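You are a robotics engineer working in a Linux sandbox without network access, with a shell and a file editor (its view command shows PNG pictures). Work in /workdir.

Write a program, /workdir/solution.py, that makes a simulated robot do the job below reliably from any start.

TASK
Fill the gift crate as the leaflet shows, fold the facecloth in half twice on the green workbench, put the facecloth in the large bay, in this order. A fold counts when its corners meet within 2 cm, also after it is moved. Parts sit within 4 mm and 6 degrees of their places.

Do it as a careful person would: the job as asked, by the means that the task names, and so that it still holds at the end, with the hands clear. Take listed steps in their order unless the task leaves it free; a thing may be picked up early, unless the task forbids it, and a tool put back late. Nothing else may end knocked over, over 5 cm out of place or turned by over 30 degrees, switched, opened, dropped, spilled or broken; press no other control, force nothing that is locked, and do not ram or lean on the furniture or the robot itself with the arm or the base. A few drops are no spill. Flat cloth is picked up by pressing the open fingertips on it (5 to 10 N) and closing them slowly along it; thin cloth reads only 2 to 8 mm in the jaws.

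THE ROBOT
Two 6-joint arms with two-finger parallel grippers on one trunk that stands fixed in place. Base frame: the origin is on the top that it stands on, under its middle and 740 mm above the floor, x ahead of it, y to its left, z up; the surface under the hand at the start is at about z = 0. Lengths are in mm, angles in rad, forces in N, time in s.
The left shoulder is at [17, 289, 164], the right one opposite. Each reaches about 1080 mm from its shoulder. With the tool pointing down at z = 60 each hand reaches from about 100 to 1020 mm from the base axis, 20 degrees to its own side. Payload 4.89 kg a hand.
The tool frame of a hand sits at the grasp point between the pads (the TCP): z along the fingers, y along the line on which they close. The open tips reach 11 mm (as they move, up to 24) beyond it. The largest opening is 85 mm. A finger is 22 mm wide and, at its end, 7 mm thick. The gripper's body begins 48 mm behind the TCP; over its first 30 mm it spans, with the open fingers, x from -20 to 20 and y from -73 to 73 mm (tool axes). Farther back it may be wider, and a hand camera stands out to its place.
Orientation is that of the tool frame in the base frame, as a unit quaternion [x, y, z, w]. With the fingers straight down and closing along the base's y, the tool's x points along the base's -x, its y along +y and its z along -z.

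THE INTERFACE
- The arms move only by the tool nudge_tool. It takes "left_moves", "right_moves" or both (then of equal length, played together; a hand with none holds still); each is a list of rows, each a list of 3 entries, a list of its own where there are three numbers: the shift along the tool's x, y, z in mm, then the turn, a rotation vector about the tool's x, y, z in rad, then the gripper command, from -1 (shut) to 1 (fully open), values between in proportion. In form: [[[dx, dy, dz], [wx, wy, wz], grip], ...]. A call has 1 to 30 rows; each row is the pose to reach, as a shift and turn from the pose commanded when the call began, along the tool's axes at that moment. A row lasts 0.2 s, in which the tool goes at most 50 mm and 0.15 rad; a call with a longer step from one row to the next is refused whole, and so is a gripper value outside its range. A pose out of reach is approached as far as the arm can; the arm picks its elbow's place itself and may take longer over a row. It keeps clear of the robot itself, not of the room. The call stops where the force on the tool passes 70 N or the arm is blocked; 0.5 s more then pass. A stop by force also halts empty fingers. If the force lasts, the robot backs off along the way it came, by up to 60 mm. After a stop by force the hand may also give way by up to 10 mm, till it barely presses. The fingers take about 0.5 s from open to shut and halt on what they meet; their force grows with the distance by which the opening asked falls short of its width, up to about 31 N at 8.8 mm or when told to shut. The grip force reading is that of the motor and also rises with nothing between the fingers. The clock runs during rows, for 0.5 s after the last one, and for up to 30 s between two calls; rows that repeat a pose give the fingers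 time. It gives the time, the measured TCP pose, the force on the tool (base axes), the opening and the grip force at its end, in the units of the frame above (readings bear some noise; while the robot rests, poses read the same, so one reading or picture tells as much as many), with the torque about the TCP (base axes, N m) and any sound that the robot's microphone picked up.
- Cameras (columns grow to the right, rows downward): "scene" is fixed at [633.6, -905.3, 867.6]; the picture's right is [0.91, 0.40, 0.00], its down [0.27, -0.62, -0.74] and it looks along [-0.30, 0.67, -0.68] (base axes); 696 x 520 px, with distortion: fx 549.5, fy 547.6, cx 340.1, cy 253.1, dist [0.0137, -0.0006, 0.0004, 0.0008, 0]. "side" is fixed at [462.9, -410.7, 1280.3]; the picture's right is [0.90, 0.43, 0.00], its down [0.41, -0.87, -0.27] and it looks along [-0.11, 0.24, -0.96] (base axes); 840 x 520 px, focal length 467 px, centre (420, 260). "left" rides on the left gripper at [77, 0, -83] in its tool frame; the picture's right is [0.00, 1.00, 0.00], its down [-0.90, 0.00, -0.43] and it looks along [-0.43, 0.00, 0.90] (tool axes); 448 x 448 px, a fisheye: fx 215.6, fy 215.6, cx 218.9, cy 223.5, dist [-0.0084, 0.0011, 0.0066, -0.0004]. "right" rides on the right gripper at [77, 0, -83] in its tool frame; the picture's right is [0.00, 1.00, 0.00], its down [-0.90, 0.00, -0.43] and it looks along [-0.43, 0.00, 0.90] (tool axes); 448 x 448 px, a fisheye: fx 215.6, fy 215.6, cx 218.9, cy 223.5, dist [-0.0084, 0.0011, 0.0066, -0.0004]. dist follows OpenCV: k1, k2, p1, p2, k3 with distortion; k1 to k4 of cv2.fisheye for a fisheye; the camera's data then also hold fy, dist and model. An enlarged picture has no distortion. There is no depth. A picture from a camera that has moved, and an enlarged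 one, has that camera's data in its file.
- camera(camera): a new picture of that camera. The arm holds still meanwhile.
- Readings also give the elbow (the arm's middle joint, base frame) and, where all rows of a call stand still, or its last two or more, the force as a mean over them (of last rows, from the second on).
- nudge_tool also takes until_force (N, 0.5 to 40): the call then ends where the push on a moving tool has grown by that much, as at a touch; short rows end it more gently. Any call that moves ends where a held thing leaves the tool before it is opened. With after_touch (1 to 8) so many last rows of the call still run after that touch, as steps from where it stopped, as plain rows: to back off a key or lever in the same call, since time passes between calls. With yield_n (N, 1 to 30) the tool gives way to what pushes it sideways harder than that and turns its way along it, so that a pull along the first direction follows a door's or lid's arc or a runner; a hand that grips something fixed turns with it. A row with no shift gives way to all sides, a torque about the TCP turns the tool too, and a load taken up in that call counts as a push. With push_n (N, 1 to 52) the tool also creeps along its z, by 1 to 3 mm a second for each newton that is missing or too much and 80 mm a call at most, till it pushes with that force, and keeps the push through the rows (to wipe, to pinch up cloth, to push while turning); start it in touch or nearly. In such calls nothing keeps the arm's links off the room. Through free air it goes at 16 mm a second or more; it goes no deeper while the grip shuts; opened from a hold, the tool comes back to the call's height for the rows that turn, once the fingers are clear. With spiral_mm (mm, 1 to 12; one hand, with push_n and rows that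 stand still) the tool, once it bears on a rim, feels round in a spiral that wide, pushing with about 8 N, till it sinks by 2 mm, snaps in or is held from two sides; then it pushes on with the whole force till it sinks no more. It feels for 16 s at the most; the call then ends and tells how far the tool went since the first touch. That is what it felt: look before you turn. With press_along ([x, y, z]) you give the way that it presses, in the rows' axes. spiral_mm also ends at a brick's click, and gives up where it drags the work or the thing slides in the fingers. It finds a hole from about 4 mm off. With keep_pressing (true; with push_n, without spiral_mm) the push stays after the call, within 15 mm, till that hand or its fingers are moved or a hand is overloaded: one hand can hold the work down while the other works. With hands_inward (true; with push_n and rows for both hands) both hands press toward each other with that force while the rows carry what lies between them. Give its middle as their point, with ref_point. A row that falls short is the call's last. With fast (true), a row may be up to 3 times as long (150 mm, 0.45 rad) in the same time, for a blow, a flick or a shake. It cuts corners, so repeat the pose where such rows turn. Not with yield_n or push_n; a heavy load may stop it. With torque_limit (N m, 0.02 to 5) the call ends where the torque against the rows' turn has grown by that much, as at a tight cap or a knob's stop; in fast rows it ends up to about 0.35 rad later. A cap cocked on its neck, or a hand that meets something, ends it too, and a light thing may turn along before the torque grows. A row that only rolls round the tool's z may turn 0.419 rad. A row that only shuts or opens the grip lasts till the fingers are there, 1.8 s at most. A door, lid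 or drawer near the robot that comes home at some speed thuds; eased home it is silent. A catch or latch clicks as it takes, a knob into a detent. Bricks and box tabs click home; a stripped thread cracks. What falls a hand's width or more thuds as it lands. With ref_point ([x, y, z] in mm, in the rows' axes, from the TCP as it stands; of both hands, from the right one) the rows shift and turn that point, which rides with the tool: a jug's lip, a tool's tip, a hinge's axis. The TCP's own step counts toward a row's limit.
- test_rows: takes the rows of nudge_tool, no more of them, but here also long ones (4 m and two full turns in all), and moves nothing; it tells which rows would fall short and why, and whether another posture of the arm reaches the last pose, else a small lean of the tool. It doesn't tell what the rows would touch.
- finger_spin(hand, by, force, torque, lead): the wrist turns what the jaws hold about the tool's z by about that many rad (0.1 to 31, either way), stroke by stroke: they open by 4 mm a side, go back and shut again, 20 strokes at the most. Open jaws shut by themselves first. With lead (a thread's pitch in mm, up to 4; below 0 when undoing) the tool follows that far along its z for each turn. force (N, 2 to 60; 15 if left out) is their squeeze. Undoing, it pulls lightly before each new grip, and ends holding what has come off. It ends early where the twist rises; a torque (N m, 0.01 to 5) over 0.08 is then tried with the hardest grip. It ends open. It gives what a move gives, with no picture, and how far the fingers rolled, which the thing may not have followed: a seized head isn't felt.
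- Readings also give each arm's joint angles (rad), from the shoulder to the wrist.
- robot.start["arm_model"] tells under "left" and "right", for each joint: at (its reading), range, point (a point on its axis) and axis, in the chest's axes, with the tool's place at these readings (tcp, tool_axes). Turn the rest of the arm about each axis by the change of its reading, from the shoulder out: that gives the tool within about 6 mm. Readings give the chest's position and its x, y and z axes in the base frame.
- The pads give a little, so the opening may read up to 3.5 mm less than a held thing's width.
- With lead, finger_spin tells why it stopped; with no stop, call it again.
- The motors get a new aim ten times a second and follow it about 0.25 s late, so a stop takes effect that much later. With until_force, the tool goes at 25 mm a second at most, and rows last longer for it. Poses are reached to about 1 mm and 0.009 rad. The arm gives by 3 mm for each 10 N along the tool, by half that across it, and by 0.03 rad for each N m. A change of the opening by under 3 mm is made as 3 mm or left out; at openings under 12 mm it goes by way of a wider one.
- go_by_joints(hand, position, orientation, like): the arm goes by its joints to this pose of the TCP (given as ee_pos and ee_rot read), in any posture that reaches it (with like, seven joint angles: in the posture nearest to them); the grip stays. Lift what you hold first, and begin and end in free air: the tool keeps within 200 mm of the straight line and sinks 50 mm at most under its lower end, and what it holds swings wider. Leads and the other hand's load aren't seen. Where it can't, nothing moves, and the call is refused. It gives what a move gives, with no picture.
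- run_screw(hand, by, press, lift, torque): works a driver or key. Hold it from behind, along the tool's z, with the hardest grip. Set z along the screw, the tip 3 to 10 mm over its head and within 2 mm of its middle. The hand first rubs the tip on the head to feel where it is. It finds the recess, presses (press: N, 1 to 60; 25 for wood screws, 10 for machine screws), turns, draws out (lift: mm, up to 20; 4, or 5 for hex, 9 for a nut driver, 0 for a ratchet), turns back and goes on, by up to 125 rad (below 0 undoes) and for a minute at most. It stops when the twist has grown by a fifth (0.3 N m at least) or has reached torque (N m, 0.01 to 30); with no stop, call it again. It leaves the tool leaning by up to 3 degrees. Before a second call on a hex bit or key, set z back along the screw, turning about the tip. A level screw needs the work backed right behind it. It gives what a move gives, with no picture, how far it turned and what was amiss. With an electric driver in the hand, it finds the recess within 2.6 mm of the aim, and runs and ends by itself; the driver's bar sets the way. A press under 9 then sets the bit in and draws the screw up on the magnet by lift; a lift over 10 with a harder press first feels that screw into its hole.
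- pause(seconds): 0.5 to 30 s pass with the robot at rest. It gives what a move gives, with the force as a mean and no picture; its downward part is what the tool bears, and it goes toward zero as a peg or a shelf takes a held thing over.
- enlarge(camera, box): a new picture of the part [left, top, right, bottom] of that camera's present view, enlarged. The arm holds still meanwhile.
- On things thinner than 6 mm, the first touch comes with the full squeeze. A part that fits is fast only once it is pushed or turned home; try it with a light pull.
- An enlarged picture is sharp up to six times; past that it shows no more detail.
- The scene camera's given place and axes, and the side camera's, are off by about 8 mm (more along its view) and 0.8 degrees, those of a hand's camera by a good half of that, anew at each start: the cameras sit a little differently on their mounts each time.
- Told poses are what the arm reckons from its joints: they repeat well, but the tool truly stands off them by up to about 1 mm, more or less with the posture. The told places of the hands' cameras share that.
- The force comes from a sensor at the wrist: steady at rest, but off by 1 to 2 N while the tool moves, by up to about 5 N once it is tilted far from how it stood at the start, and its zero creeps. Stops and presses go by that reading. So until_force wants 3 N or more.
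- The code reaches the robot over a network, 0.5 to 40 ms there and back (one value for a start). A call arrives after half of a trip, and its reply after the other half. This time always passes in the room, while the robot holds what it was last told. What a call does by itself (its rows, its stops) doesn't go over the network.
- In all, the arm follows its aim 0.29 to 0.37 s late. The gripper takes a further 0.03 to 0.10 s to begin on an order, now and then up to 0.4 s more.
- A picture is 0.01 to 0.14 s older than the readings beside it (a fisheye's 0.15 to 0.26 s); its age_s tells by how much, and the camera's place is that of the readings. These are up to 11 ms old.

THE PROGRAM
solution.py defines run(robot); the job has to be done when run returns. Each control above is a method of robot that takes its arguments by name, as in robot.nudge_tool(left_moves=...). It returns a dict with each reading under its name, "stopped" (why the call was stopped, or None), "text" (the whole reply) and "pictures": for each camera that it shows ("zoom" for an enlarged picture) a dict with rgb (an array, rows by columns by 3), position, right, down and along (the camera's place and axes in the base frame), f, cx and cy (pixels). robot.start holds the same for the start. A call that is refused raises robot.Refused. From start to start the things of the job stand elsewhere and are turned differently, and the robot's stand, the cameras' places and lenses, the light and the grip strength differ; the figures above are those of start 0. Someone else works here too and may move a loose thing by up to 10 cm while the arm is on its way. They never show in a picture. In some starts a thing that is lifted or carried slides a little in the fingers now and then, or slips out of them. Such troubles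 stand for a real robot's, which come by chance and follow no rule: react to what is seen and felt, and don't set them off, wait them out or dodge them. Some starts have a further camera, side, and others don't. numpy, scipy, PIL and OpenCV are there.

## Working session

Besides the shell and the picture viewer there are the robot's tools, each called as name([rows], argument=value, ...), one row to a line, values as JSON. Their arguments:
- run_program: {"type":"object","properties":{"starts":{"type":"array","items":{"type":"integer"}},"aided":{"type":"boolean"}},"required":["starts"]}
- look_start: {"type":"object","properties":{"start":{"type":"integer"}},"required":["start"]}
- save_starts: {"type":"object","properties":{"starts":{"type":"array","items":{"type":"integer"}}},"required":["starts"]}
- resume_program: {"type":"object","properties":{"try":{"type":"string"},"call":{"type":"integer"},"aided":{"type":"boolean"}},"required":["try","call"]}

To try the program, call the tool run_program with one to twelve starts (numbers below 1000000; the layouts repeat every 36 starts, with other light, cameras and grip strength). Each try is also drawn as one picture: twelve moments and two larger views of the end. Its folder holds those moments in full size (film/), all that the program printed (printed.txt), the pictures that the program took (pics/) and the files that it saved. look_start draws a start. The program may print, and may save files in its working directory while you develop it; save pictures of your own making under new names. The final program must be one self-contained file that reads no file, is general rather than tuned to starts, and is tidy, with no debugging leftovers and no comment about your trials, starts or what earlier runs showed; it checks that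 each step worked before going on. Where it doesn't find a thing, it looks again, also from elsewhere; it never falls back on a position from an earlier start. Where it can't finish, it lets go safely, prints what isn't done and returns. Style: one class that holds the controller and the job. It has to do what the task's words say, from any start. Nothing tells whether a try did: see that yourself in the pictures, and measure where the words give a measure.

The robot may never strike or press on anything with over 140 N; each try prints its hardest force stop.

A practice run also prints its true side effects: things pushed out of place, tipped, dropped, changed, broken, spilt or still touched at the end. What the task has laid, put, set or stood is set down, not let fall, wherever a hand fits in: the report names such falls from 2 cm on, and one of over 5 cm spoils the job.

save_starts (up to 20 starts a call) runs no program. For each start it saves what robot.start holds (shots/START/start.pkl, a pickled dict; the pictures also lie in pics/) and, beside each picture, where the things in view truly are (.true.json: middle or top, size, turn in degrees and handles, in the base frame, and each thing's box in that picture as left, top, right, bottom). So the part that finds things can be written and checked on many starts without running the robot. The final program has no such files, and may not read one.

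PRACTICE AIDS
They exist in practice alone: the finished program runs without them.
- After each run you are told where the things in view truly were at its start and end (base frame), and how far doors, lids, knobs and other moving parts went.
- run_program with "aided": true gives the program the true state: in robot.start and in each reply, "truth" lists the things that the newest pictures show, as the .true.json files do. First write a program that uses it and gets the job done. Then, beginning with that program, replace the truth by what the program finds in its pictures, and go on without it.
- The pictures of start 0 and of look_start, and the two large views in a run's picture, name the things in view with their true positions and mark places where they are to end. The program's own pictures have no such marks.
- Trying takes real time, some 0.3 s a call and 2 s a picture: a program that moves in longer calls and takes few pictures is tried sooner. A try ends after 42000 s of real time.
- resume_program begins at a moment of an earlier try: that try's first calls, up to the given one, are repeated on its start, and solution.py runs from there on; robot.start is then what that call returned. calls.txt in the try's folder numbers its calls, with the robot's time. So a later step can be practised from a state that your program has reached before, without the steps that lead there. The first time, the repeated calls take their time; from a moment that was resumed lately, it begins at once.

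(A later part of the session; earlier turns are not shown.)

```bash
cd /workdir; cat parts/30_scene.py; cat parts/00_head.py
```

```text
    # ------------------------------------------------------------------ knowing the scene

    def surface(self, kind):
        """Points all over a thing, in its own frame."""
        def grid(*spans):
            return np.array(list(itertools.product(*spans)))

        if kind == "crate":
            points = grid(np.linspace(-1.0, 1.0, 43), np.linspace(-1.0, 1.0, 44), (10.0, 25.0, CRATE_RIM)) * [*CRATE_HALF[:2], 1.0]
            ribs = grid([9.0 - CRATE_HALF[0]], [step[2] + side for step in STEPS[1:5] for side in (-5.0, 5.0)], (10.0, 25.0))
            return np.r_[points[np.any(np.abs(points[:, :2]) > np.array(CRATE_HALF[:2]) - 7.0, axis=1)], ribs]
        if kind == "leaflet":
            return np.array([[x, y, z] for x, z in np.linspace(*LEAFLET_FACE, 21) for y in np.linspace(-LEAFLET_HALF, LEAFLET_HALF, 29)])
        if kind in DIVIDERS:
            length, thickness, height = DIVIDERS[kind]
            return grid(np.linspace(-length, length, int(length / 3)), (-thickness, thickness), np.linspace(-height, height, 5))
        radius, shoulder, neck, cap_radius, height = BOTTLES[kind]
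        levels = np.linspace(0.0, height, 14)
        return self.rings(zip(levels - height / 2, np.interp(levels, (shoulder, neck), (radius, cap_radius))))[::2]

    def note(self, name, thing):
        """Remember where a thing is, or with None that it is there no more."""
        if thing is None:
            self.things.pop(name, None)
            self.obstacles.pop(name, None)
            return
        self.things[name] = thing
        self.obstacles[name] = self.placed(thing, self.surface(thing["kind"]))
        if name == "crate":
            for step in self.seated:
                self.obstacles[step] = self.placed(self.goal(step), self.surface(step[0]))

    def goal(self, step, lift=0.0):
        """A part at its place in the crate, or so much above it."""
        kind, x, y, yaw = step
        half_height = DIVIDERS[kind][2] if kind in DIVIDERS else BOTTLES[kind][4] / 2
        crate = self.things["crate"]
        return self.thing(kind, self.placed(crate, [x, y, CRATE_FLOOR + half_height + lift]), crate["axes"] @ self.turn(UP * yaw))

    @staticmethod
    def patch(middle, half_x, half_y):
        return np.array([[x, y, 0.0] for x in (-half_x, 0.0, half_x) for y in (-half_y, 0.0, half_y)]) + middle

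    def levelled(self, thing):
        """A crate or leaflet set flat on the bench."""
        return dict(thing, place=thing["place"] * [1.0, 1.0, 0.0], axes=self.turn(UP * self.bearing(thing["axes"][:, 0])))

    def rim(self):
        return self.placed(self.things["crate"], self.patch(UP * CRATE_RIM, *CRATE_HALF[:2]))

    def widen_bench(self, view):
        """Add what a view shows of the green top to the known outline of the bench."""
        green = cv2.morphologyEx((self.shade(view, "bench") > 0.5).astype(np.uint8), cv2.MORPH_OPEN, np.ones((5, 5)))
        for contour in sorted(cv2.findContours(green, cv2.RETR_EXTERNAL, cv2.CHAIN_APPROX_SIMPLE)[0], key=cv2.contourArea)[-1:]:
            points = self.on_level(view, contour[:, 0], 0.0)[:, :2]
            points = np.r_[self.bench, points[np.abs(points).max(axis=1) < 900.0]].astype(np.float32)
            self.bench = cv2.convexHull(points)[:, 0]

    def bench_room(self, points):
        """How far the outermost of these points lies inside the edge of the bench."""
        return min(cv2.pointPolygonTest(self.bench, point[:2], True) for point in np.atleast_2d(points).tolist())

    def overview(self, names):
        """Find the crate, the leaflet or both from high above, from one place after another."""
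        finders = {name: find for name, find in (("crate", self.find_crate), ("leaflet", self.find_leaflet)) if name in names}
        for hand, eye in (("left", (490.0, 120.0)), ("left", (600.0, -20.0)), ("right", (520.0, -250.0)), ("left", (450.0, 300.0))):
            if self.held[hand]:
                continue
            pose = self.pose(hand)
            self.move(hand, self.at(pose, max(pose[2], 430.0), pose[5]))
            self.travel(hand, self.over(hand, eye, 540.0, 0.0, 0.3), gap=FULL_GAP)
            view = self.look(hand)
            self.balance(view)
            self.widen_bench(view)
            for name in list(finders):
                thing = finders[name]([view])
                if thing["support"] > 0.45:
                    self.note(name, thing)
                    del finders[name]
            if not finders:
                return
        raise RuntimeError(f"the {next(iter(finders))} was not found")

    def find_crate_again(self, hand):
        eyes = [self.things["crate"]["place"] + [30.0, y, 560.0] for y in (0.0, -80.0, 80.0)]
        for view in self.look_from(hand, eyes, self.rim(), 170.0):
            crate = self.find_crate([view])
            if crate["support"] > 0.45:
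                self.note("crate", crate)
                return
        self.overview(["crate"])

    def calibrate(self, hand):
        """Find how a hand's camera truly sits, from views of the crate that all have to agree."""
        side = 1.0 if hand == "left" else -1.0
        for _ in range(3):
            views = []
            for x, y, z, yaw in ((-30.0, 150.0, 470.0, 0.2), (70.0, -110.0, 430.0, -1.4), (20.0, 0.0, 270.0, -2.9),
                                 (10.0, 30.0, 260.0, -1.5), (0.0, 0.0, 265.0, 0.1), (10.0, 40.0, 330.0, 1.2)):
                eyes = [self.things["crate"]["place"] + [x + out, side * y, z + rise] for rise in (0.0, 50.0) for out in (0.0, 50.0)]
                views += self.look_from(hand, eyes, self.rim(), 25.0, [side * yaw, side * yaw * 0.8])
            self.mount[hand] = np.zeros(6)
            crate = self.fit(self.levelled(self.things["crate"]), views, 20.0, SLACK_LEVEL, calibrate=hand)
            if len(views) > 3 and min(self.fit(crate, [view], 1.5, SLACK_LEVEL)["support"] for view in views) > 0.5:
                self.note("crate", crate)
                return
            self.mount[hand] = np.zeros(6)
            self.find_crate_again(hand)
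        raise RuntimeError(f"the {hand} camera could not be checked against the crate")

    def measure_leaflet(self, hand):
        for reach in (20.0, None):
            leaflet = self.things["leaflet"]
            eyes = [self.placed(leaflet, [x, y, 560.0]) for x in (260.0, 340.0) for y in (0.0, 100.0, -100.0)]
            views = self.look_from(hand, eyes, self.corners(leaflet), 25.0 if reach else 130.0)
            leaflet = self.fit(leaflet, views, reach, SLACK_COARSE) if reach or not views else self.find_leaflet(views)
            if leaflet["support"] > 0.5:
                self.note("leaflet", self.levelled(self.fit(self.levelled(leaflet), views, 12.0, SLACK_LEVEL)))
                return

    def survey(self, dropped=False):
        """Find the loose parts: after a drop first in the crate; on its right from above and from the sides; then all over the bench."""
        crate_x, crate_y, _ = self.things["crate"]["place"]
        rounds = [((crate_x, 0.0), (150.0, 150.0), (("right", -90.0, -130.0, 350.0), ("right", 70.0, 0.0, 350.0), ("right", -90.0, 130.0, 350.0))),
                  ((470.0, -330.0), (290.0, 230.0), (("right", -110.0, -60.0, 540.0), ("right", 140.0, 70.0, 540.0), ("right", 90.0, -130.0, 540.0))),
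                  ((470.0, -290.0), (220.0, 170.0), (("right", 40.0, -240.0, 380.0), ("right", 210.0, -40.0, 400.0), ("right", 30.0, 210.0, 400.0))),
                  ((470.0, 0.0), (260.0, 260.0), (("right", -10.0, -100.0, 540.0), ("left", 150.0, 30.0, 540.0), ("left", -20.0, 130.0, 540.0))),
                  ((470.0, 330.0), (290.0, 230.0), (("left", -70.0, 90.0, 540.0), ("left", 140.0, -70.0, 540.0)))]
        doubted = self.loose()
        for (x, aside), halves, stations in rounds[0 if dropped else 1:]:
            middle, views = np.array([x, crate_y + aside, 0.0]), []
            for hand, *eye in stations:
                eye = middle + eye + self.chance.uniform(-20.0, 20.0, 3)
                eyes = [eye - [x, y, z] for z in (0.0, 60.0) for y in (0.0, 80.0) for x in (0.0, 60.0, -60.0)]
                views += self.look_from(hand, eyes, self.patch(middle + UP * 20.0, *halves), 20.0)
            for view in views:
                self.widen_bench(view)
            for name in [name for name in doubted if views and np.all(np.abs(self.things[name]["place"] - middle)[:2] < halves)]:
                doubted.remove(name)
                if self.fit(self.things[name], views, 4.0, SLACK_NEAR)["support"] < 0.45:
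                    self.note(name, None)
            if views:
                self.add_parts(views, dropped)
            if not self.missing():
                return

    def inspect(self, name):
        """Look at a loose part closely from three sides and find it anew. Gives the views."""
        thing, hand, views = self.things[name], self.plan_pick(name).get("hand", "right"), []
        far = 1.3 if thing["kind"] == "long" else 1.0
        for angle in np.array([-1.57, 0.0, 1.57]) + self.spot(self.things["crate"])[2]:
            eyes = [thing["place"] + far * (120.0 * self.heading(angle + swing) + UP * z) for z in (240.0, 310.0) for swing in (0.0, 0.5, -0.5, np.pi)]
            views += [self.mask(view, name) for view in self.look_from(hand, eyes, self.corners(thing), 40.0)]
        self.note(name, self.find_stray(thing["kind"], views, [thing]) if views else None)
        if name not in self.things:
            raise RuntimeError(f"the {NAMES[thing['kind']]} is no longer where it was seen")
        return views

    def note_board(self):
        """Remember the edge and the ribs of the board while the short dividers still stand in it."""
        def top(x, y, half_x, half_y, z):
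            spans = (np.linspace(-half, half, 2 + int(half / 2.5)) for half in (half_x, half_y))
            return np.array(list(itertools.product(*spans, [z]))) + [x, y, 0.0]

        places = [self.things[name]["place"] for name in self.loose("short") if not self.lies_low(self.things[name])]
        if len(places) == 4 and np.ptp(places, axis=0)[1] < 12.0:
            board = top(*BOARD, BOARD_TOP - 3.0)
            edge = board[(np.abs(board[:, :2] - BOARD[:2]) - BOARD[2:]).max(axis=1) > -12.0]
            self.obstacles["board"] = np.concatenate([edge] + [top(*rib, RIB_TOP) for rib in RIBS]) + np.mean(places, axis=0) * [1.0, 1.0, 0.0]

    def missing(self):
        """The kinds of the parts that are neither in their places nor known to lie loose."""
        kinds = [step[0] for step in STEPS if step not in self.seated]
        for name in self.loose():
            if self.things[name]["kind"] in kinds:
                kinds.remove(self.things[name]["kind"])
        return kinds

    def add_parts(self, views, dropped):
        """Note the missing parts that the views show."""
        views = [self.mask(view) for view in views]
        if any(kind in DIVIDERS for kind in self.missing()):
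            known = [self.goal(step) for step in self.seated] + [self.things[name] for name in self.loose()]
            for thing in self.find_dividers(views):
                if (thing["kind"] in self.missing() and not any(self.inside(other, thing["place"], 8.0) for other in known)
                        and (not dropped or self.agreement(thing, views) > 0.4)):
                    self.note_loose(self.settled(thing, views, 8.0))
        for kind in self.missing():
            if kind in DIVIDERS:
                views = [self.mask(view) for view in views]
            thing = self.find_stray(kind, views) if dropped or kind in BOTTLES else None
            if thing:
                self.note_loose(thing)

    def note_loose(self, thing):
        self.note(next(name for name in (f"{thing['kind']} {number}" for number in itertools.count()) if name not in self.things), thing)

    def loose(self, kind=None):
        return [name for name, thing in self.things.items()
                if name not in ("crate", "leaflet") and kind in (None, thing["kind"])]
"""Fill the gift crate, fold the facecloth in half twice and lay it in the large bay.

A pose is [x, y, z, lean_x, lean_y, yaw]: the tool points straight down, is turned by yaw
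about the vertical and then leant by the level rotation vector (lean_x, lean_y).
Lengths are in mm, angles in rad, forces in N.
"""
import itertools

import cv2
import numpy as np
from scipy import ndimage
from scipy.optimize import least_squares
from scipy.spatial import ConvexHull
from scipy.spatial.distance import cdist
from scipy.spatial.transform import Rotation

HANDS = ("left", "right")
UP = np.array([0.0, 0.0, 1.0])
TOOL_DOWN = np.diag([-1.0, 1.0, -1.0])
FULL_GAP = 85.0

MOUNT_SLACK = (5.0, 5.0, 8.0, 0.01, 0.01, 0.01)
SLACK_FREE = (30.0, 30.0, 10.0, 0.2, 0.2, 0.4)
SLACK_NEAR = (5.0, 5.0, 3.0, 0.05, 0.05, 0.1)
SLACK_FIXED = (0.3, 0.3, 0.3, 0.003, 0.003, 0.003)
SLACK_LEVEL = (30.0, 30.0, 0.01, 1e-4, 1e-4, 0.3)
SLACK_RESTING = (10.0, 10.0, 0.2, 0.002, 0.002, 0.2)
SLACK_COARSE = (30.0, 30.0, 5.0, 0.01, 0.01, 0.3)

NAMES = {"long": "long divider", "short": "short divider", "pink": "pink bottle", "teal": "teal flask",
         "orange": "orange bottle", "purple": "purple jar", "blue": "blue bottle"}

# Hue, its spread and the least saturation.
COLOURS = {"wood": (42.0, 12.5, 0.25), "brown": (20.0, 9.6, 0.28), "orange": (24.0, 9.0, 0.58),
           "bench": (132.0, 34.0, 0.08), "teal": (175.0, 13.0, 0.45), "blue": (218.0, 16.0, 0.4),
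           "purple": (272.0, 20.0, 0.23), "pink": (342.0, 20.0, 0.18), "white": (0.0, 180.0, 0.0)}

BOARD_TOP, RIB_TOP = 8.0, 16.0
# The board and its ribs that hold the dividers upright, from the middle of the row of short ones: middle and half size.
BOARD = (0.0, -41.0, 135.0, 110.0)
RIBS = [(x, 0.0, 7.0, 14.0) for x in (-99.0, -33.0, 33.0, 99.0)] + [(x, 57.0, 6.0, 7.0) for x in (-49.0, 49.0)]
CRATE_HALF = (126.0, 129.0, 20.0)
# Its walls and its floor: middle and half size.
CRATE_BOXES = [((123.0, 0.0, 20.0), (3.0, 129.0, 20.0)), ((-123.0, 0.0, 20.0), (3.0, 129.0, 20.0)), ((0.0, 126.0, 20.0), (126.0, 3.0, 20.0)),
               ((0.0, -126.0, 20.0), (126.0, 3.0, 20.0)), ((0.0, 0.0, -3.0), (126.0, 129.0, 7.0))]
CRATE_FLOOR, SLOT_TOP, CRATE_RIM = 5.0, 36.5, 40.0
# The middle of the large bay along the crate's x, and its half size.
LARGE_BAY = (27.0, 93.0, 123.0)
DIVIDERS = {"long": (122.5, 2.0, 18.0), "short": (22.5, 2.0, 18.0)}
# Radius, heights of shoulder and neck, radius of the cap, whole height.
BOTTLES = {"pink": (19.2, 52.0, 62.0, 10.1, 84.0), "teal": (20.0, 71.0, 79.0, 12.0, 96.0),
           "orange": (19.8, 59.5, 67.0, 16.7, 86.0), "purple": (20.5, 39.0, 41.5, 20.3, 56.0),
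           "blue": (19.5, 52.0, 61.0, 13.8, 78.0)}
# The leaflet's steps: each part with its place in the crate, x towards the large bay, and its turn.
STEPS = ([("long", -72.0, 0.0, np.pi / 2)] + [("short", -97.0, y, 0.0) for y in (-75.0, -25.0, 25.0, 75.0)]
         + [(kind, -97.0, 50.0 * bay - 100.0, 0.0) for bay, kind in enumerate(("pink", "teal", "orange", "purple", "blue"))])
LEAFLET_HALF = 210.0
LEAFLET_FACE = ((96.0, 2.0), (-45.0, 265.0))
CLOTH_SIDE = 300.0
# A pinch: the opening it starts with, and how far it lies from the side and from the held edge of the cloth.
PINCH_GAP, PINCH_ASIDE, PINCH_INSET = 50.0, 24.0, 46.0
PINCH_FORCE = 7.0
PACKET_GAP, RELEASE_GAP = 78.0, 34.0
# How far from the edge the inner fingertip rests to take up a hem, the end of the strip and the twice folded cloth.
HEM_REACH, STRIP_REACH, PACKET_REACH = 33.0, 36.0, 62.0
# The tilt that lowers the outer fingertip to the bench beside several layers.
LAYERS_TILT = 0.25
# How far the hem and the end of the strip come to lie beyond the fingers that let them go.
HEM_FLAP, STRIP_FLAP = 32.0, 26.0
# In the second fold the upper hem lies inside and gains, so it is laid a little slack and towards its near end.
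HEM_SLACK, HEM_SHIFT = 12.0, 10.0
# The least opening of fingers that hold two layers.
TWO_LAYERS = 5.6


class Job:
    """The controller of both arms and the job that they do."""

    def __init__(self, robot):
        self.robot = robot
        self.start = robot.start
        self.now = dict(robot.start)
        self.at_rest = True
        self.gap = {hand: FULL_GAP for hand in HANDS}
        self.mount = {hand: np.zeros(6) for hand in HANDS}
        self.lens = {hand: self.lens_in_tool(hand) for hand in HANDS}
        self.gain = {hand: np.ones(3) for hand in HANDS}
        self.held = {hand: None for hand in HANDS}
        self.things = {}
        self.bench = np.zeros((0, 2), np.float32)
        self.leaflet_home = None
        self.cloth = None
        self.peeled = False
        self.lane = None
        self.strips = []
        self.seated = []
        self.tried = []
        self.chance = np.random.default_rng(0)
        self.obstacles = {"mast": self.rings([(z, 36.0) for z in np.arange(0.0, 1000.0, 40.0)])[::3]}
```

```bash
cd /workdir; cat parts/25_fit.py | sed -n 1,217p
```

```text
    # ------------------------------------------------------------------ colours

    def balance(self, view):
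        """Take a camera's colour cast from the green of the bench."""
        logs = np.log(cv2.GaussianBlur(view["rgb"].astype(np.float32), (0, 0), 0.8) + 8.0)
        red, blue = logs[..., 0] - logs[..., 1], logs[..., 2] - logs[..., 1]
        green = (abs(red + 0.27) < 0.18) & (abs(blue + 0.16) < 0.28) & (logs[..., 1] > 4.55)
        if green.mean() > 0.02:
            self.gain[view["camera"]] = np.exp([-0.23 - np.median(red[green]), 0.0, -0.14 - np.median(blue[green])])

    @staticmethod
    def ramp(values, low, high):
        return np.clip((values - low) / (high - low), 0.0, 1.0)

    def in_crate(self, view):
        """Per pixel, from 0 to 1, whether it looks into the crate."""
        size = view["rgb"].shape[1::-1]
        if "crate" not in self.things:
            return np.zeros(size[::-1])
        crate, pixels = self.things["crate"], np.stack(np.meshgrid(*(np.arange(1.5, side, 4.0) for side in size)), axis=-1)
        local = (self.on_level(view, pixels, CRATE_RIM) - crate["place"]) @ crate["axes"]
        return cv2.resize(np.all(np.abs(local[..., :2]) < CRATE_HALF[:2], axis=-1).astype(np.float32), size)

    def shade(self, view, colour):
        """Per pixel, from 0 to 1, how well it matches a colour."""
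        if "hsv" not in view:
            view["smooth"] = cv2.GaussianBlur(view["rgb"].astype(np.float32), (0, 0), 0.7)
            balanced = view["smooth"] * (self.gain[view["camera"]] / 255.0).astype(np.float32)
            view["hsv"] = cv2.split(cv2.cvtColor(balanced, cv2.COLOR_RGB2HSV))
        if colour not in view:
            (hue, saturation, value), warm = view["hsv"], self.in_crate(view)
            middle, spread, least = COLOURS[colour]
            off = self.wrap(hue, middle, 360.0) - middle
            if colour in ("wood", "brown"):
                off = off - 5.0 * self.ramp(saturation, 0.55, 0.92)
            # Light from the wood in the crate, and from the bench outside it, draws the hue of what lies in the shade.
            dark = self.ramp(value, 0.4, 0.28) * self.ramp(saturation, 0.3, 0.45)
            drawn = 8.0 * dark * (1.0 - warm) if colour == "brown" else warm * {"teal": -14.0, "blue": 10.0, "purple": 12.0 + 30.0 * dark, "pink": 6.0}.get(colour, 0.0)
            off = off - np.clip(off, np.minimum(drawn, 0.0), np.maximum(drawn, 0.0))
            match = self.ramp(abs(off), spread + 1.5, spread - 1.5)
            match = match * self.ramp(saturation, least - 0.05, least + 0.05) * self.ramp(value, 0.05, 0.13)
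            if colour == "white":
                match = self.ramp(saturation, 0.27, 0.19) * self.ramp(value, 0.3, 0.45)
            elif colour == "orange":
                match = match * self.ramp(saturation + value, 1.3, 1.42)
            elif colour == "brown":
                match = match * self.ramp(saturation + value, 1.48, 1.36)
            view[colour] = match.astype(np.float32)
        return view[colour]

    # ------------------------------------------------------------------ fitting shapes to pictures

    @staticmethod
    def box(half, middle=(0.0, 0.0, 0.0)):
        return np.array(list(itertools.product((-1.0, 1.0), repeat=3))) * half + middle

    @staticmethod
    def rings(profile):
        angles = np.linspace(0.0, 2 * np.pi, 36, endpoint=False)
        return np.concatenate([np.c_[radius * np.cos(angles), radius * np.sin(angles), np.full(36, z)]
                               for z, radius in profile])

    def shape(self, kind):
        """A thing as convex solids in its own frame, each with its colour."""
        if kind == "crate":
            return [(self.box(CRATE_HALF, (0.0, 0.0, CRATE_HALF[2])), "wood")]
        if kind == "leaflet":
            return [(np.array([[x, y, z] for x, z in LEAFLET_FACE for y in (-LEAFLET_HALF, LEAFLET_HALF)]), "white")]
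        if kind in DIVIDERS:
            return [(self.box(DIVIDERS[kind]), "brown")]
        radius, shoulder, neck, cap_radius, height = BOTTLES[kind]
        neck_radius = min(cap_radius, radius - 4.0) - 1.0
        body = [(0.0, radius - 1.5), (1.5, radius), (shoulder, radius),
                ((shoulder + neck) / 2, 0.6 * radius + 0.4 * neck_radius), (neck, neck_radius)]
        cap = [(neck, cap_radius), (height - 0.8, cap_radius), (height, cap_radius - 0.8)]
        return [(self.rings(body) - UP * height / 2, kind), (self.rings(cap) - UP * height / 2, "white")]

    def thing(self, kind, place, axes):
        return {"kind": kind, "place": np.array(place, float), "axes": np.array(axes, float), "support": 0.0}

    @staticmethod
    def placed(thing, points):
        return thing["place"] + np.asarray(points, float) @ thing["axes"].T

    def corners(self, thing):
        return self.placed(thing, np.concatenate([points for points, _ in self.shape(thing["kind"])]))

    @staticmethod
    def entry(origin, ways, middle, half):
        """After how many of their lengths ways from an origin enter a box; infinite where they miss it."""
        cuts = (np.array([np.subtract(middle, half), np.add(middle, half)]) - origin) / (ways[..., None, :] + 1e-9)
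        enter, leave = cuts.min(axis=-2).max(axis=-1), cuts.max(axis=-2).min(axis=-1)
        return np.where((enter <= leave) & (leave >= 0.0), enter, np.inf)

    def mask(self, view, but=None):
        """Add to a view how far off each pixel the crate and the placed parts are, and where known dividers show."""
        crate, eye = self.things["crate"], self.eye(view)[0]
        size = view["rgb"].shape[1::-1]
        rays = self.rays(view, np.stack(np.meshgrid(*(np.arange(0.5, side, 2.0) for side in size)), axis=-1))

        def depth(thing, boxes):
            return np.min([self.entry((eye - thing["place"]) @ thing["axes"], rays @ thing["axes"], *box) for box in boxes], axis=0)

        def bounds(thing):
            return [(points.mean(axis=0), np.ptp(points, axis=0) / 2 + [1.5, 5.0 if thing["kind"] == "long" else 1.5, 1.5])
                    for points, _ in self.shape(thing["kind"])]

        walls = depth(crate, CRATE_BOXES[:4])
        placed = [self.goal(step) for step in self.seated]
        dividers = [thing for thing in placed + [self.things[name] for name in self.loose() if name != but] if thing["kind"] in DIVIDERS]
        brown = np.min([walls + 1.0] + [depth(thing, bounds(thing)) for thing in dividers], axis=0) < walls
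        view["depth"] = cv2.resize(np.min([np.minimum(walls, 5000.0)] + [depth(thing, bounds(thing)) for thing in placed], axis=0).astype(np.float32),
                                   size, interpolation=cv2.INTER_NEAREST)
        view["known"] = cv2.resize(brown.astype(np.float32), size)
        return view

    def visible(self, view, points):
        """Which points lie inside the picture and are hidden neither by the gripper nor by what is masked in it."""
        pixels, (eye, eye_axes) = self.project(view, points), self.eye(view)
        seen = np.all((pixels > 3.0) & (pixels < np.array(view["rgb"].shape[1::-1]) - 4.0), axis=-1)
        place, axes = view["tool"]
        for middle, half in self.hand_boxes(view["gap"]):
            seen &= self.entry((eye - place) @ axes, (points - eye) @ axes, middle, np.add(half, 3.0)) > 1.0
        if "depth" in view:
            seen &= (points - eye) @ eye_axes[:, 2] < self.sample(view["depth"], np.round(pixels)) + 7.0
        return seen

    def silhouette(self, view, thing, points):
        """Points along the outline of a solid, in its own frame, with the outward normals in the picture."""
        pixels = self.project(view, self.placed(thing, points))
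        hull = cv2.convexHull(pixels.astype(np.float32), returnPoints=False)[:, 0]
        starts, ends = points[hull], points[np.roll(hull, -1)]
        lengths = np.linalg.norm(ends - starts, axis=1)
        counts = np.where(lengths > 6.0, np.ceil(np.sqrt(lengths) * 2.5), np.where(lengths > 3.7, 4, 1)).astype(int)
        edges = np.repeat(np.arange(len(hull)), counts)
        shares = np.concatenate([(np.arange(count) + 1.0) / (count + 1.0) for count in counts])[:, None]
        own = starts[edges] + shares * (ends - starts)[edges]
        along = (self.project(view, self.placed(thing, own + 0.01 * (ends - starts)[edges]))
                 - self.project(view, self.placed(thing, own)))
        normals = along[:, ::-1] * [1.0, -1.0] / np.maximum(np.linalg.norm(along, axis=1, keepdims=True), 1e-9)
        return own, normals

    def find_edges(self, view, thing, reach):
        """For points of a thing's outline the nearby edges in a picture, as far as reach to either side."""
        solids, found = self.shape(thing["kind"]), []
        scale = np.linalg.norm(thing["place"] - self.eye(view)[0]) / view["f"][0]
        offsets = np.arange(-np.ceil(reach / scale) - 4.0, np.ceil(reach / scale) + 4.1, 0.5)
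        for index, (points, colour) in enumerate(solids):
            own, normals = self.silhouette(view, thing, points)
            pixels = self.project(view, self.placed(thing, own))
            keep = self.visible(view, self.placed(thing, own)) & (self.placed(thing, own)[:, 2] > thing.get("hidden below", -np.inf))
            if colour == "brown" and "known" in view:
                keep &= self.sample(view["known"], pixels + 3.0 * normals) < 0.5
            if len(solids) > 1:
                cover = cv2.convexHull(self.project(view, self.placed(thing, solids[1 - index][0])).astype(np.float32))
                covered = np.array([cv2.pointPolygonTest(cover, pixel, True) > -1.5 for pixel in pixels.tolist()])
                cap_in_front = (self.eye(view)[0] - thing["place"]) @ thing["axes"][:, 2] > solids[1][0][:, 2].min()
                keep &= ~covered | (cap_in_front and index == 1)
            if not keep.any():
                continue
            own, normals, pixels = own[keep], normals[keep], pixels[keep]
            lines = pixels[:, None] + offsets[:, None] * normals[:, None]
            match = ndimage.uniform_filter1d(self.sample(self.shade(view, colour), lines), 4, axis=1)
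            slope = np.linalg.norm(ndimage.gaussian_filter1d(self.sample(view["smooth"], lines), 1.2, axis=1, order=1), axis=2)
            dark = self.ramp(self.sample(view["hsv"][2], lines), 0.3, 0.18)
            slope = slope + 40.0 * dark * np.maximum(-ndimage.gaussian_filter1d(match, 1.2, axis=1, order=1), 0.0)
            inside = np.maximum(match[:, 4:-12], match[:, 1:-15])
            step = inside * (1.0 - (0.4 if colour == "white" else 0.9) * match[:, 14:-2])
            peak = (slope[:, 8:-8] >= slope[:, 7:-9]) & (slope[:, 8:-8] >= slope[:, 9:-7])
            score = step * np.sqrt(np.minimum(slope[:, 8:-8] / 8.0, 1.0)) * (0.3 + 0.7 * peak)
            best = (score * (1.0 - 0.35 * abs(offsets[8:-8]) / offsets[-9])).argmax(axis=1)
            rows = np.arange(len(best))
            before, top, after = (slope[rows, best + 8 + k] for k in (-1, 0, 1))
            shift = offsets[best + 8] + np.clip(0.25 * (after - before) / np.maximum(2 * top - before - after, 1e-3), -0.25, 0.25)
            found.append((own, normals, pixels + shift[:, None] * normals, score[rows, best], shift))
        if not found:
            return None
        own, normals, targets, weights, shifts = (np.concatenate(column) for column in zip(*found))
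        return {"view": view, "own": own, "normals": normals, "targets": targets, "weights": weights,
                "shifts": shifts, "scale": scale}

    def fit(self, thing, views, reach=12.0, slack=None, calibrate=None, frame=np.eye(3)):
        """The thing moved onto its outlines in the views; with calibrate, that hand's camera is set right too.

        slack tells how freely it may shift along and turn about the axes of the frame.
        Its support is the share of the outline that lies on a matching edge.
        """
        slack = np.r_[SLACK_FREE if slack is None else slack, 0.4, MOUNT_SLACK if calibrate else []]
        values = np.r_[np.zeros(7), self.mount[calibrate] if calibrate else []]
        moved = dict(thing)

        def misses(values, edges):
            moved.update(place=thing["place"] + frame @ values[:3], axes=self.turn(frame @ values[3:6]) @ thing["axes"])
            if calibrate:
                self.mount[calibrate] = values[7:]
            return np.concatenate([(np.sum((self.project(e["view"], self.placed(moved, e["own"])) - e["targets"])
                                           * e["normals"], axis=1) + values[6]) * e["scale"] for e in edges])

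        while True:
            edges = [e for e in (self.find_edges(view, moved, reach) for view in views) if e]
            if not edges:
                return dict(thing, support=0.0)
            if reach < 1.0:
                break
            trust = np.concatenate([self.ramp(e["weights"], 0.1, 0.6) / (0.3 + e["scale"] + reach / 4)**2 for e in edges])
            steps = np.diag(np.minimum(slack, 1.0) * 1e-3)
            slopes = np.array([(misses(values + step, edges) - misses(values - step, edges)) / (2 * step.max()) for step in steps]).T
            for _ in range(4):
                miss = misses(values, edges)
                weights = trust / (1.0 + (miss / (0.15 + reach / 5))**2)
                values = values - np.linalg.solve(slopes.T @ (weights[:, None] * slopes) + np.diag(slack**-2.0),
                                                  slopes.T @ (weights * miss) + values / slack**2)
            misses(values, edges)
            reach *= 0.65
        good = np.concatenate([(e["weights"] > 0.3) & (abs(e["shifts"]) < 0.8 + 0.6 / e["scale"]) for e in edges])
        return dict(moved, support=good.sum() / (len(good) + 4.0), swell=values[6])
```

```bash
cd /workdir; grep -n "def " parts/27_find.py parts/20_camera.py parts/10_motion.py; sed -n '/def find_crate/,/def find_leaflet/p' parts/27_find.py; sed -n '/def squared/,/^$/p' parts/2*.py; sed -n '/def mask/,/^$/p' parts/2*.py; cat exp/d10.py
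```

```text
parts/27_find.py:4:    def evidence(self, views, points, colour):
parts/27_find.py:13:    def search_level(self, kind, views, region, probes):
parts/27_find.py:25:    def find_crate(self, views):
parts/27_find.py:30:    def find_leaflet(self, views):
parts/27_find.py:34:        def face(spots):
parts/27_find.py:43:    def blobs(self, view, colour, least, most):
parts/27_find.py:56:    def overlap(self, thing, views):
parts/27_find.py:73:    def find_bottle(self, kind, views):
parts/27_find.py:93:    def reversed(self, bottle):
parts/27_find.py:98:    def skin(self, kind):
parts/27_find.py:113:    def cover(self, skins, places, axes, views):
parts/27_find.py:135:    def sunk(self, points):
parts/27_find.py:143:    def agreement(self, thing, views):
parts/27_find.py:148:    def search(self, kind, views):
parts/27_find.py:165:        def merit(places, axes):
parts/27_find.py:180:    def on_bench(self, point):
parts/27_find.py:184:    def rests(self, thing):
parts/27_find.py:188:    def squared(self, thing):
parts/27_find.py:198:    def settled(self, thing, views, reach):
parts/27_find.py:209:    def slid(self, thing, views):
parts/27_find.py:222:    def divider_guesses(self, views):
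parts/27_find.py:244:    def find_dividers(self, views):
parts/27_find.py:254:    def find_stray(self, kind, views, guesses=()):
parts/27_find.py:263:    def inside(self, thing, point, margin):
parts/20_camera.py:4:    def lens_in_tool(self, hand):
parts/20_camera.py:11:    def as_view(picture, camera):
parts/20_camera.py:18:    def eye(self, view):
parts/20_camera.py:23:    def project(self, view, points):
parts/20_camera.py:35:    def rays(self, view, pixels):
parts/20_camera.py:43:    def on_level(self, view, pixels, z):
parts/20_camera.py:49:    def sample(image, pixels, outside=0.0):
parts/20_camera.py:57:    def look(self, hand, points=None, margin=0.0):
parts/20_camera.py:70:    def lens_view(self, hand, place, axes):
parts/20_camera.py:75:    def box_round(self, hand, points, margin):
parts/20_camera.py:88:    def over(self, hand, point, height, yaw=0.0, pitch=0.0):
parts/20_camera.py:93:    def vantage(self, hand, eyes, points, yaws=None, beside=()):
parts/20_camera.py:111:    def look_from(self, hand, eyes, points, margin, yaws=None):
parts/10_motion.py:5:    def turn(vector):
parts/10_motion.py:9:    def unit(vector):
parts/10_motion.py:14:    def heading(angle):
parts/10_motion.py:18:    def bearing(vector):
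parts/10_motion.py:22:    def wrap(angle, near=0.0, period=2 * np.pi):
parts/10_motion.py:26:    def at(point, z=None, yaw=0.0, lean=(0.0, 0.0)):
parts/10_motion.py:31:    def shifted(pose, shift):
parts/10_motion.py:34:    def near(self, pose, other):
parts/10_motion.py:38:    def lean_to(self, way, angle):
parts/10_motion.py:42:    def axes(self, pose):
parts/10_motion.py:45:    def pose_of(self, hand, point, axes):
parts/10_motion.py:55:    def other(hand):
parts/10_motion.py:59:    def base(hand):
parts/10_motion.py:62:    def outward(self, hand, point):
parts/10_motion.py:68:    def twist(self, hand, pose):
parts/10_motion.py:74:    def unwound(self, hand, pose):
parts/10_motion.py:79:    def posture(self, hand, pose):
parts/10_motion.py:118:    def tip_reach(gap):
parts/10_motion.py:122:    def hand_boxes(self, gap):
parts/10_motion.py:133:    def link_distance(points, a, b):
parts/10_motion.py:137:    def arm_spheres(self, hand, pose, gap, fingers=True):
parts/10_motion.py:148:    def spheres_apart(first, second):
parts/10_motion.py:151:    def arms_apart(self, poses, gap=FULL_GAP, fingers=True):
parts/10_motion.py:154:    def clearance(self, hand, pose, gap=FULL_GAP, ignore=(), load=True, only_arm=False, taking=False, pinching=False):
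parts/10_motion.py:186:    def way_clearance(self, hand, path, gap, floor=-np.inf):
parts/10_motion.py:198:    def ways(self, hand, here, goal):
parts/10_motion.py:214:    def plan_way(self, hand, goal, gap):
parts/10_motion.py:228:    def call(self, name, **arguments):
parts/10_motion.py:237:    def tool(self, hand):
parts/10_motion.py:241:    def pose(self, hand):
parts/10_motion.py:244:    def opening(self, hand):
parts/10_motion.py:247:    def row(self, hand, shift=(0.0, 0.0, 0.0), turn=(0.0, 0.0, 0.0)):
parts/10_motion.py:250:    def drive(self, paths, step=46.0, **options):
parts/10_motion.py:281:    def move(self, hand, *path, gap=None, **options):
parts/10_motion.py:286:    def set_gap(self, hands, gap, rows=1, **options):
parts/10_motion.py:296:    def go(self, hand, *path, **options):
parts/10_motion.py:300:    def go_exactly(self, hand, goal, **options):
parts/10_motion.py:306:    def back_out(self, hand):
parts/10_motion.py:308:        def room(pose):
parts/10_motion.py:317:    def travel(self, hand, goal, gap=None):
parts/10_motion.py:332:    def home(self, hand):
parts/10_motion.py:338:    def parked(self, hand, pose=None):
parts/10_motion.py:341:    def park(self, hand):
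parts/10_motion.py:345:    def right_arms(self):
    def find_crate(self, views):
        ring = np.array([[x, y, 0.0] for x in np.linspace(-1, 1, 5) for y in np.linspace(-1, 1, 5) if max(abs(x), abs(y)) == 1])
        probes = [(ring * 113.0 + UP * 40.0, "wood", 1.0), (ring * 60.0, "wood", 0.5), (ring * 145.0 + UP * 30.0, "wood", -1.0)]
        return self.search_level("crate", views, ((330.0, 720.0), (-330.0, 260.0)), probes)

    def find_leaflet(self, views):
    def squared(self, thing):
        """A part turned to the nearest way in which it can rest on level ground."""
        up = thing["axes"][2]
        if thing["kind"] in BOTTLES and abs(up[2]) < 0.7:
            square = self.unit(up * [1.0, 1.0, 0.0])
        else:
            square = np.sign(up) * (np.abs(up) == np.abs(up).max())
        swing = np.cross(thing["axes"] @ square, UP)
        return dict(thing, axes=self.turn(self.unit(swing) * np.arcsin(np.linalg.norm(swing))) @ thing["axes"])

    def mask(self, view, but=None):
        """Add to a view how far off each pixel the crate and the placed parts are, and where known dividers show."""
        crate, eye = self.things["crate"], self.eye(view)[0]
        size = view["rgb"].shape[1::-1]
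        rays = self.rays(view, np.stack(np.meshgrid(*(np.arange(0.5, side, 2.0) for side in size)), axis=-1))


class Ex(Cl):
    drop = -1; until = 1e9
    def seat(s, hand, step, way):
        first = step not in s.dropped; s.dropped.add(step); s.drop = -1
        if first and s.flat and step[0] == 'short' and step[2] < 0:
            C = s.things['crate']; g = s.goal(step); A = C['axes'] @ s.turn([-0.5, 0, 0]); foot = s.placed(C, [-97, step[2] - (41 if step[2] > -70 else 43), 8])
            base = s.seating_pose(hand, step, way); T = s.carried(hand, base)
            pose = s.holding_pose(hand, foot + 18 * A[:, 2], A @ C['axes'].T @ T['axes'])
            s.travel(hand, s.shifted(pose, 70 * UP)); s.move(hand, pose, step=4.0, until_force=5.0); s.let_go(hand, 5.0, 70.0)
            log('DROP', 'short', s.pose(hand)[:3], 'rel', 'flat'); raise RuntimeError('scripted')
        if first and s.rng.random() < {'short': 0.8, 'long': 0.4}.get(step[0], 0.4): s.drop = int(s.rng.choice([0, 0, 1, 1, 2]))
        super().seat(hand, step, way)
    def call(s, name, **a):
        if s.now['time_s'] > s.until: s.until = 1e9; raise TimeoutError('slow')
        h = next((h for h in HANDS if s.held[h] and h + '_moves' in a), None)
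        if s.drop >= 0 and name == 'nudge_tool' and h and s.stack[-1] == 'seat':
            s.drop -= 1
            if s.drop < 0:
                rows = a[h + '_moves']; k = int(s.rng.integers(0, len(rows))); rows = [list(r) for r in rows[:k + 2]]
                for r in rows[k:]: r[2] = 2 * (s.held[h]['width'] + 25) / 85 - 1
                super().call(name, **{h + '_moves': rows}); log('DROP', s.held[h]['kind'], s.pose(h)[:3], 'rel', (s.pose(h)[:3] - s.things['crate']['place']) @ s.things['crate']['axes'])
                r = super().call(name, **{h + '_moves': [[[0, 0, 0], [0, 0, 0], -1]]})
                s.now['stopped'] = 'scripted'; return dict(r, stopped='scripted')
        return super().call(name, **a)
    def fill(s):
        step = s.next_step(); t = s.now['time_s']; s.until = t + 750
        try: super().fill(); log('FILLED', step[0], s.now['time_s'] - t); s.until = 1e9
        except (RuntimeError, TimeoutError):
            log('FAILED', step[0], s.now['time_s'] - t); s.until = 1e9; raise TimeoutError('give up')
    def stow_cloth(s): pass
    def return_leaflet(s): pass
def run(robot):
    k = int(abs(robot.start['left_ee_pos'][0]) * 10)
    s = Ex(robot); s.dropped = set(); s.rng = np.random.default_rng(k); s.flat = k % 3 == 0; log('FLAT', s.flat)
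    try: s.run()
    except Exception: log(traceback.format_exc())
    log('END', s.calls, s.now['time_s'])
```

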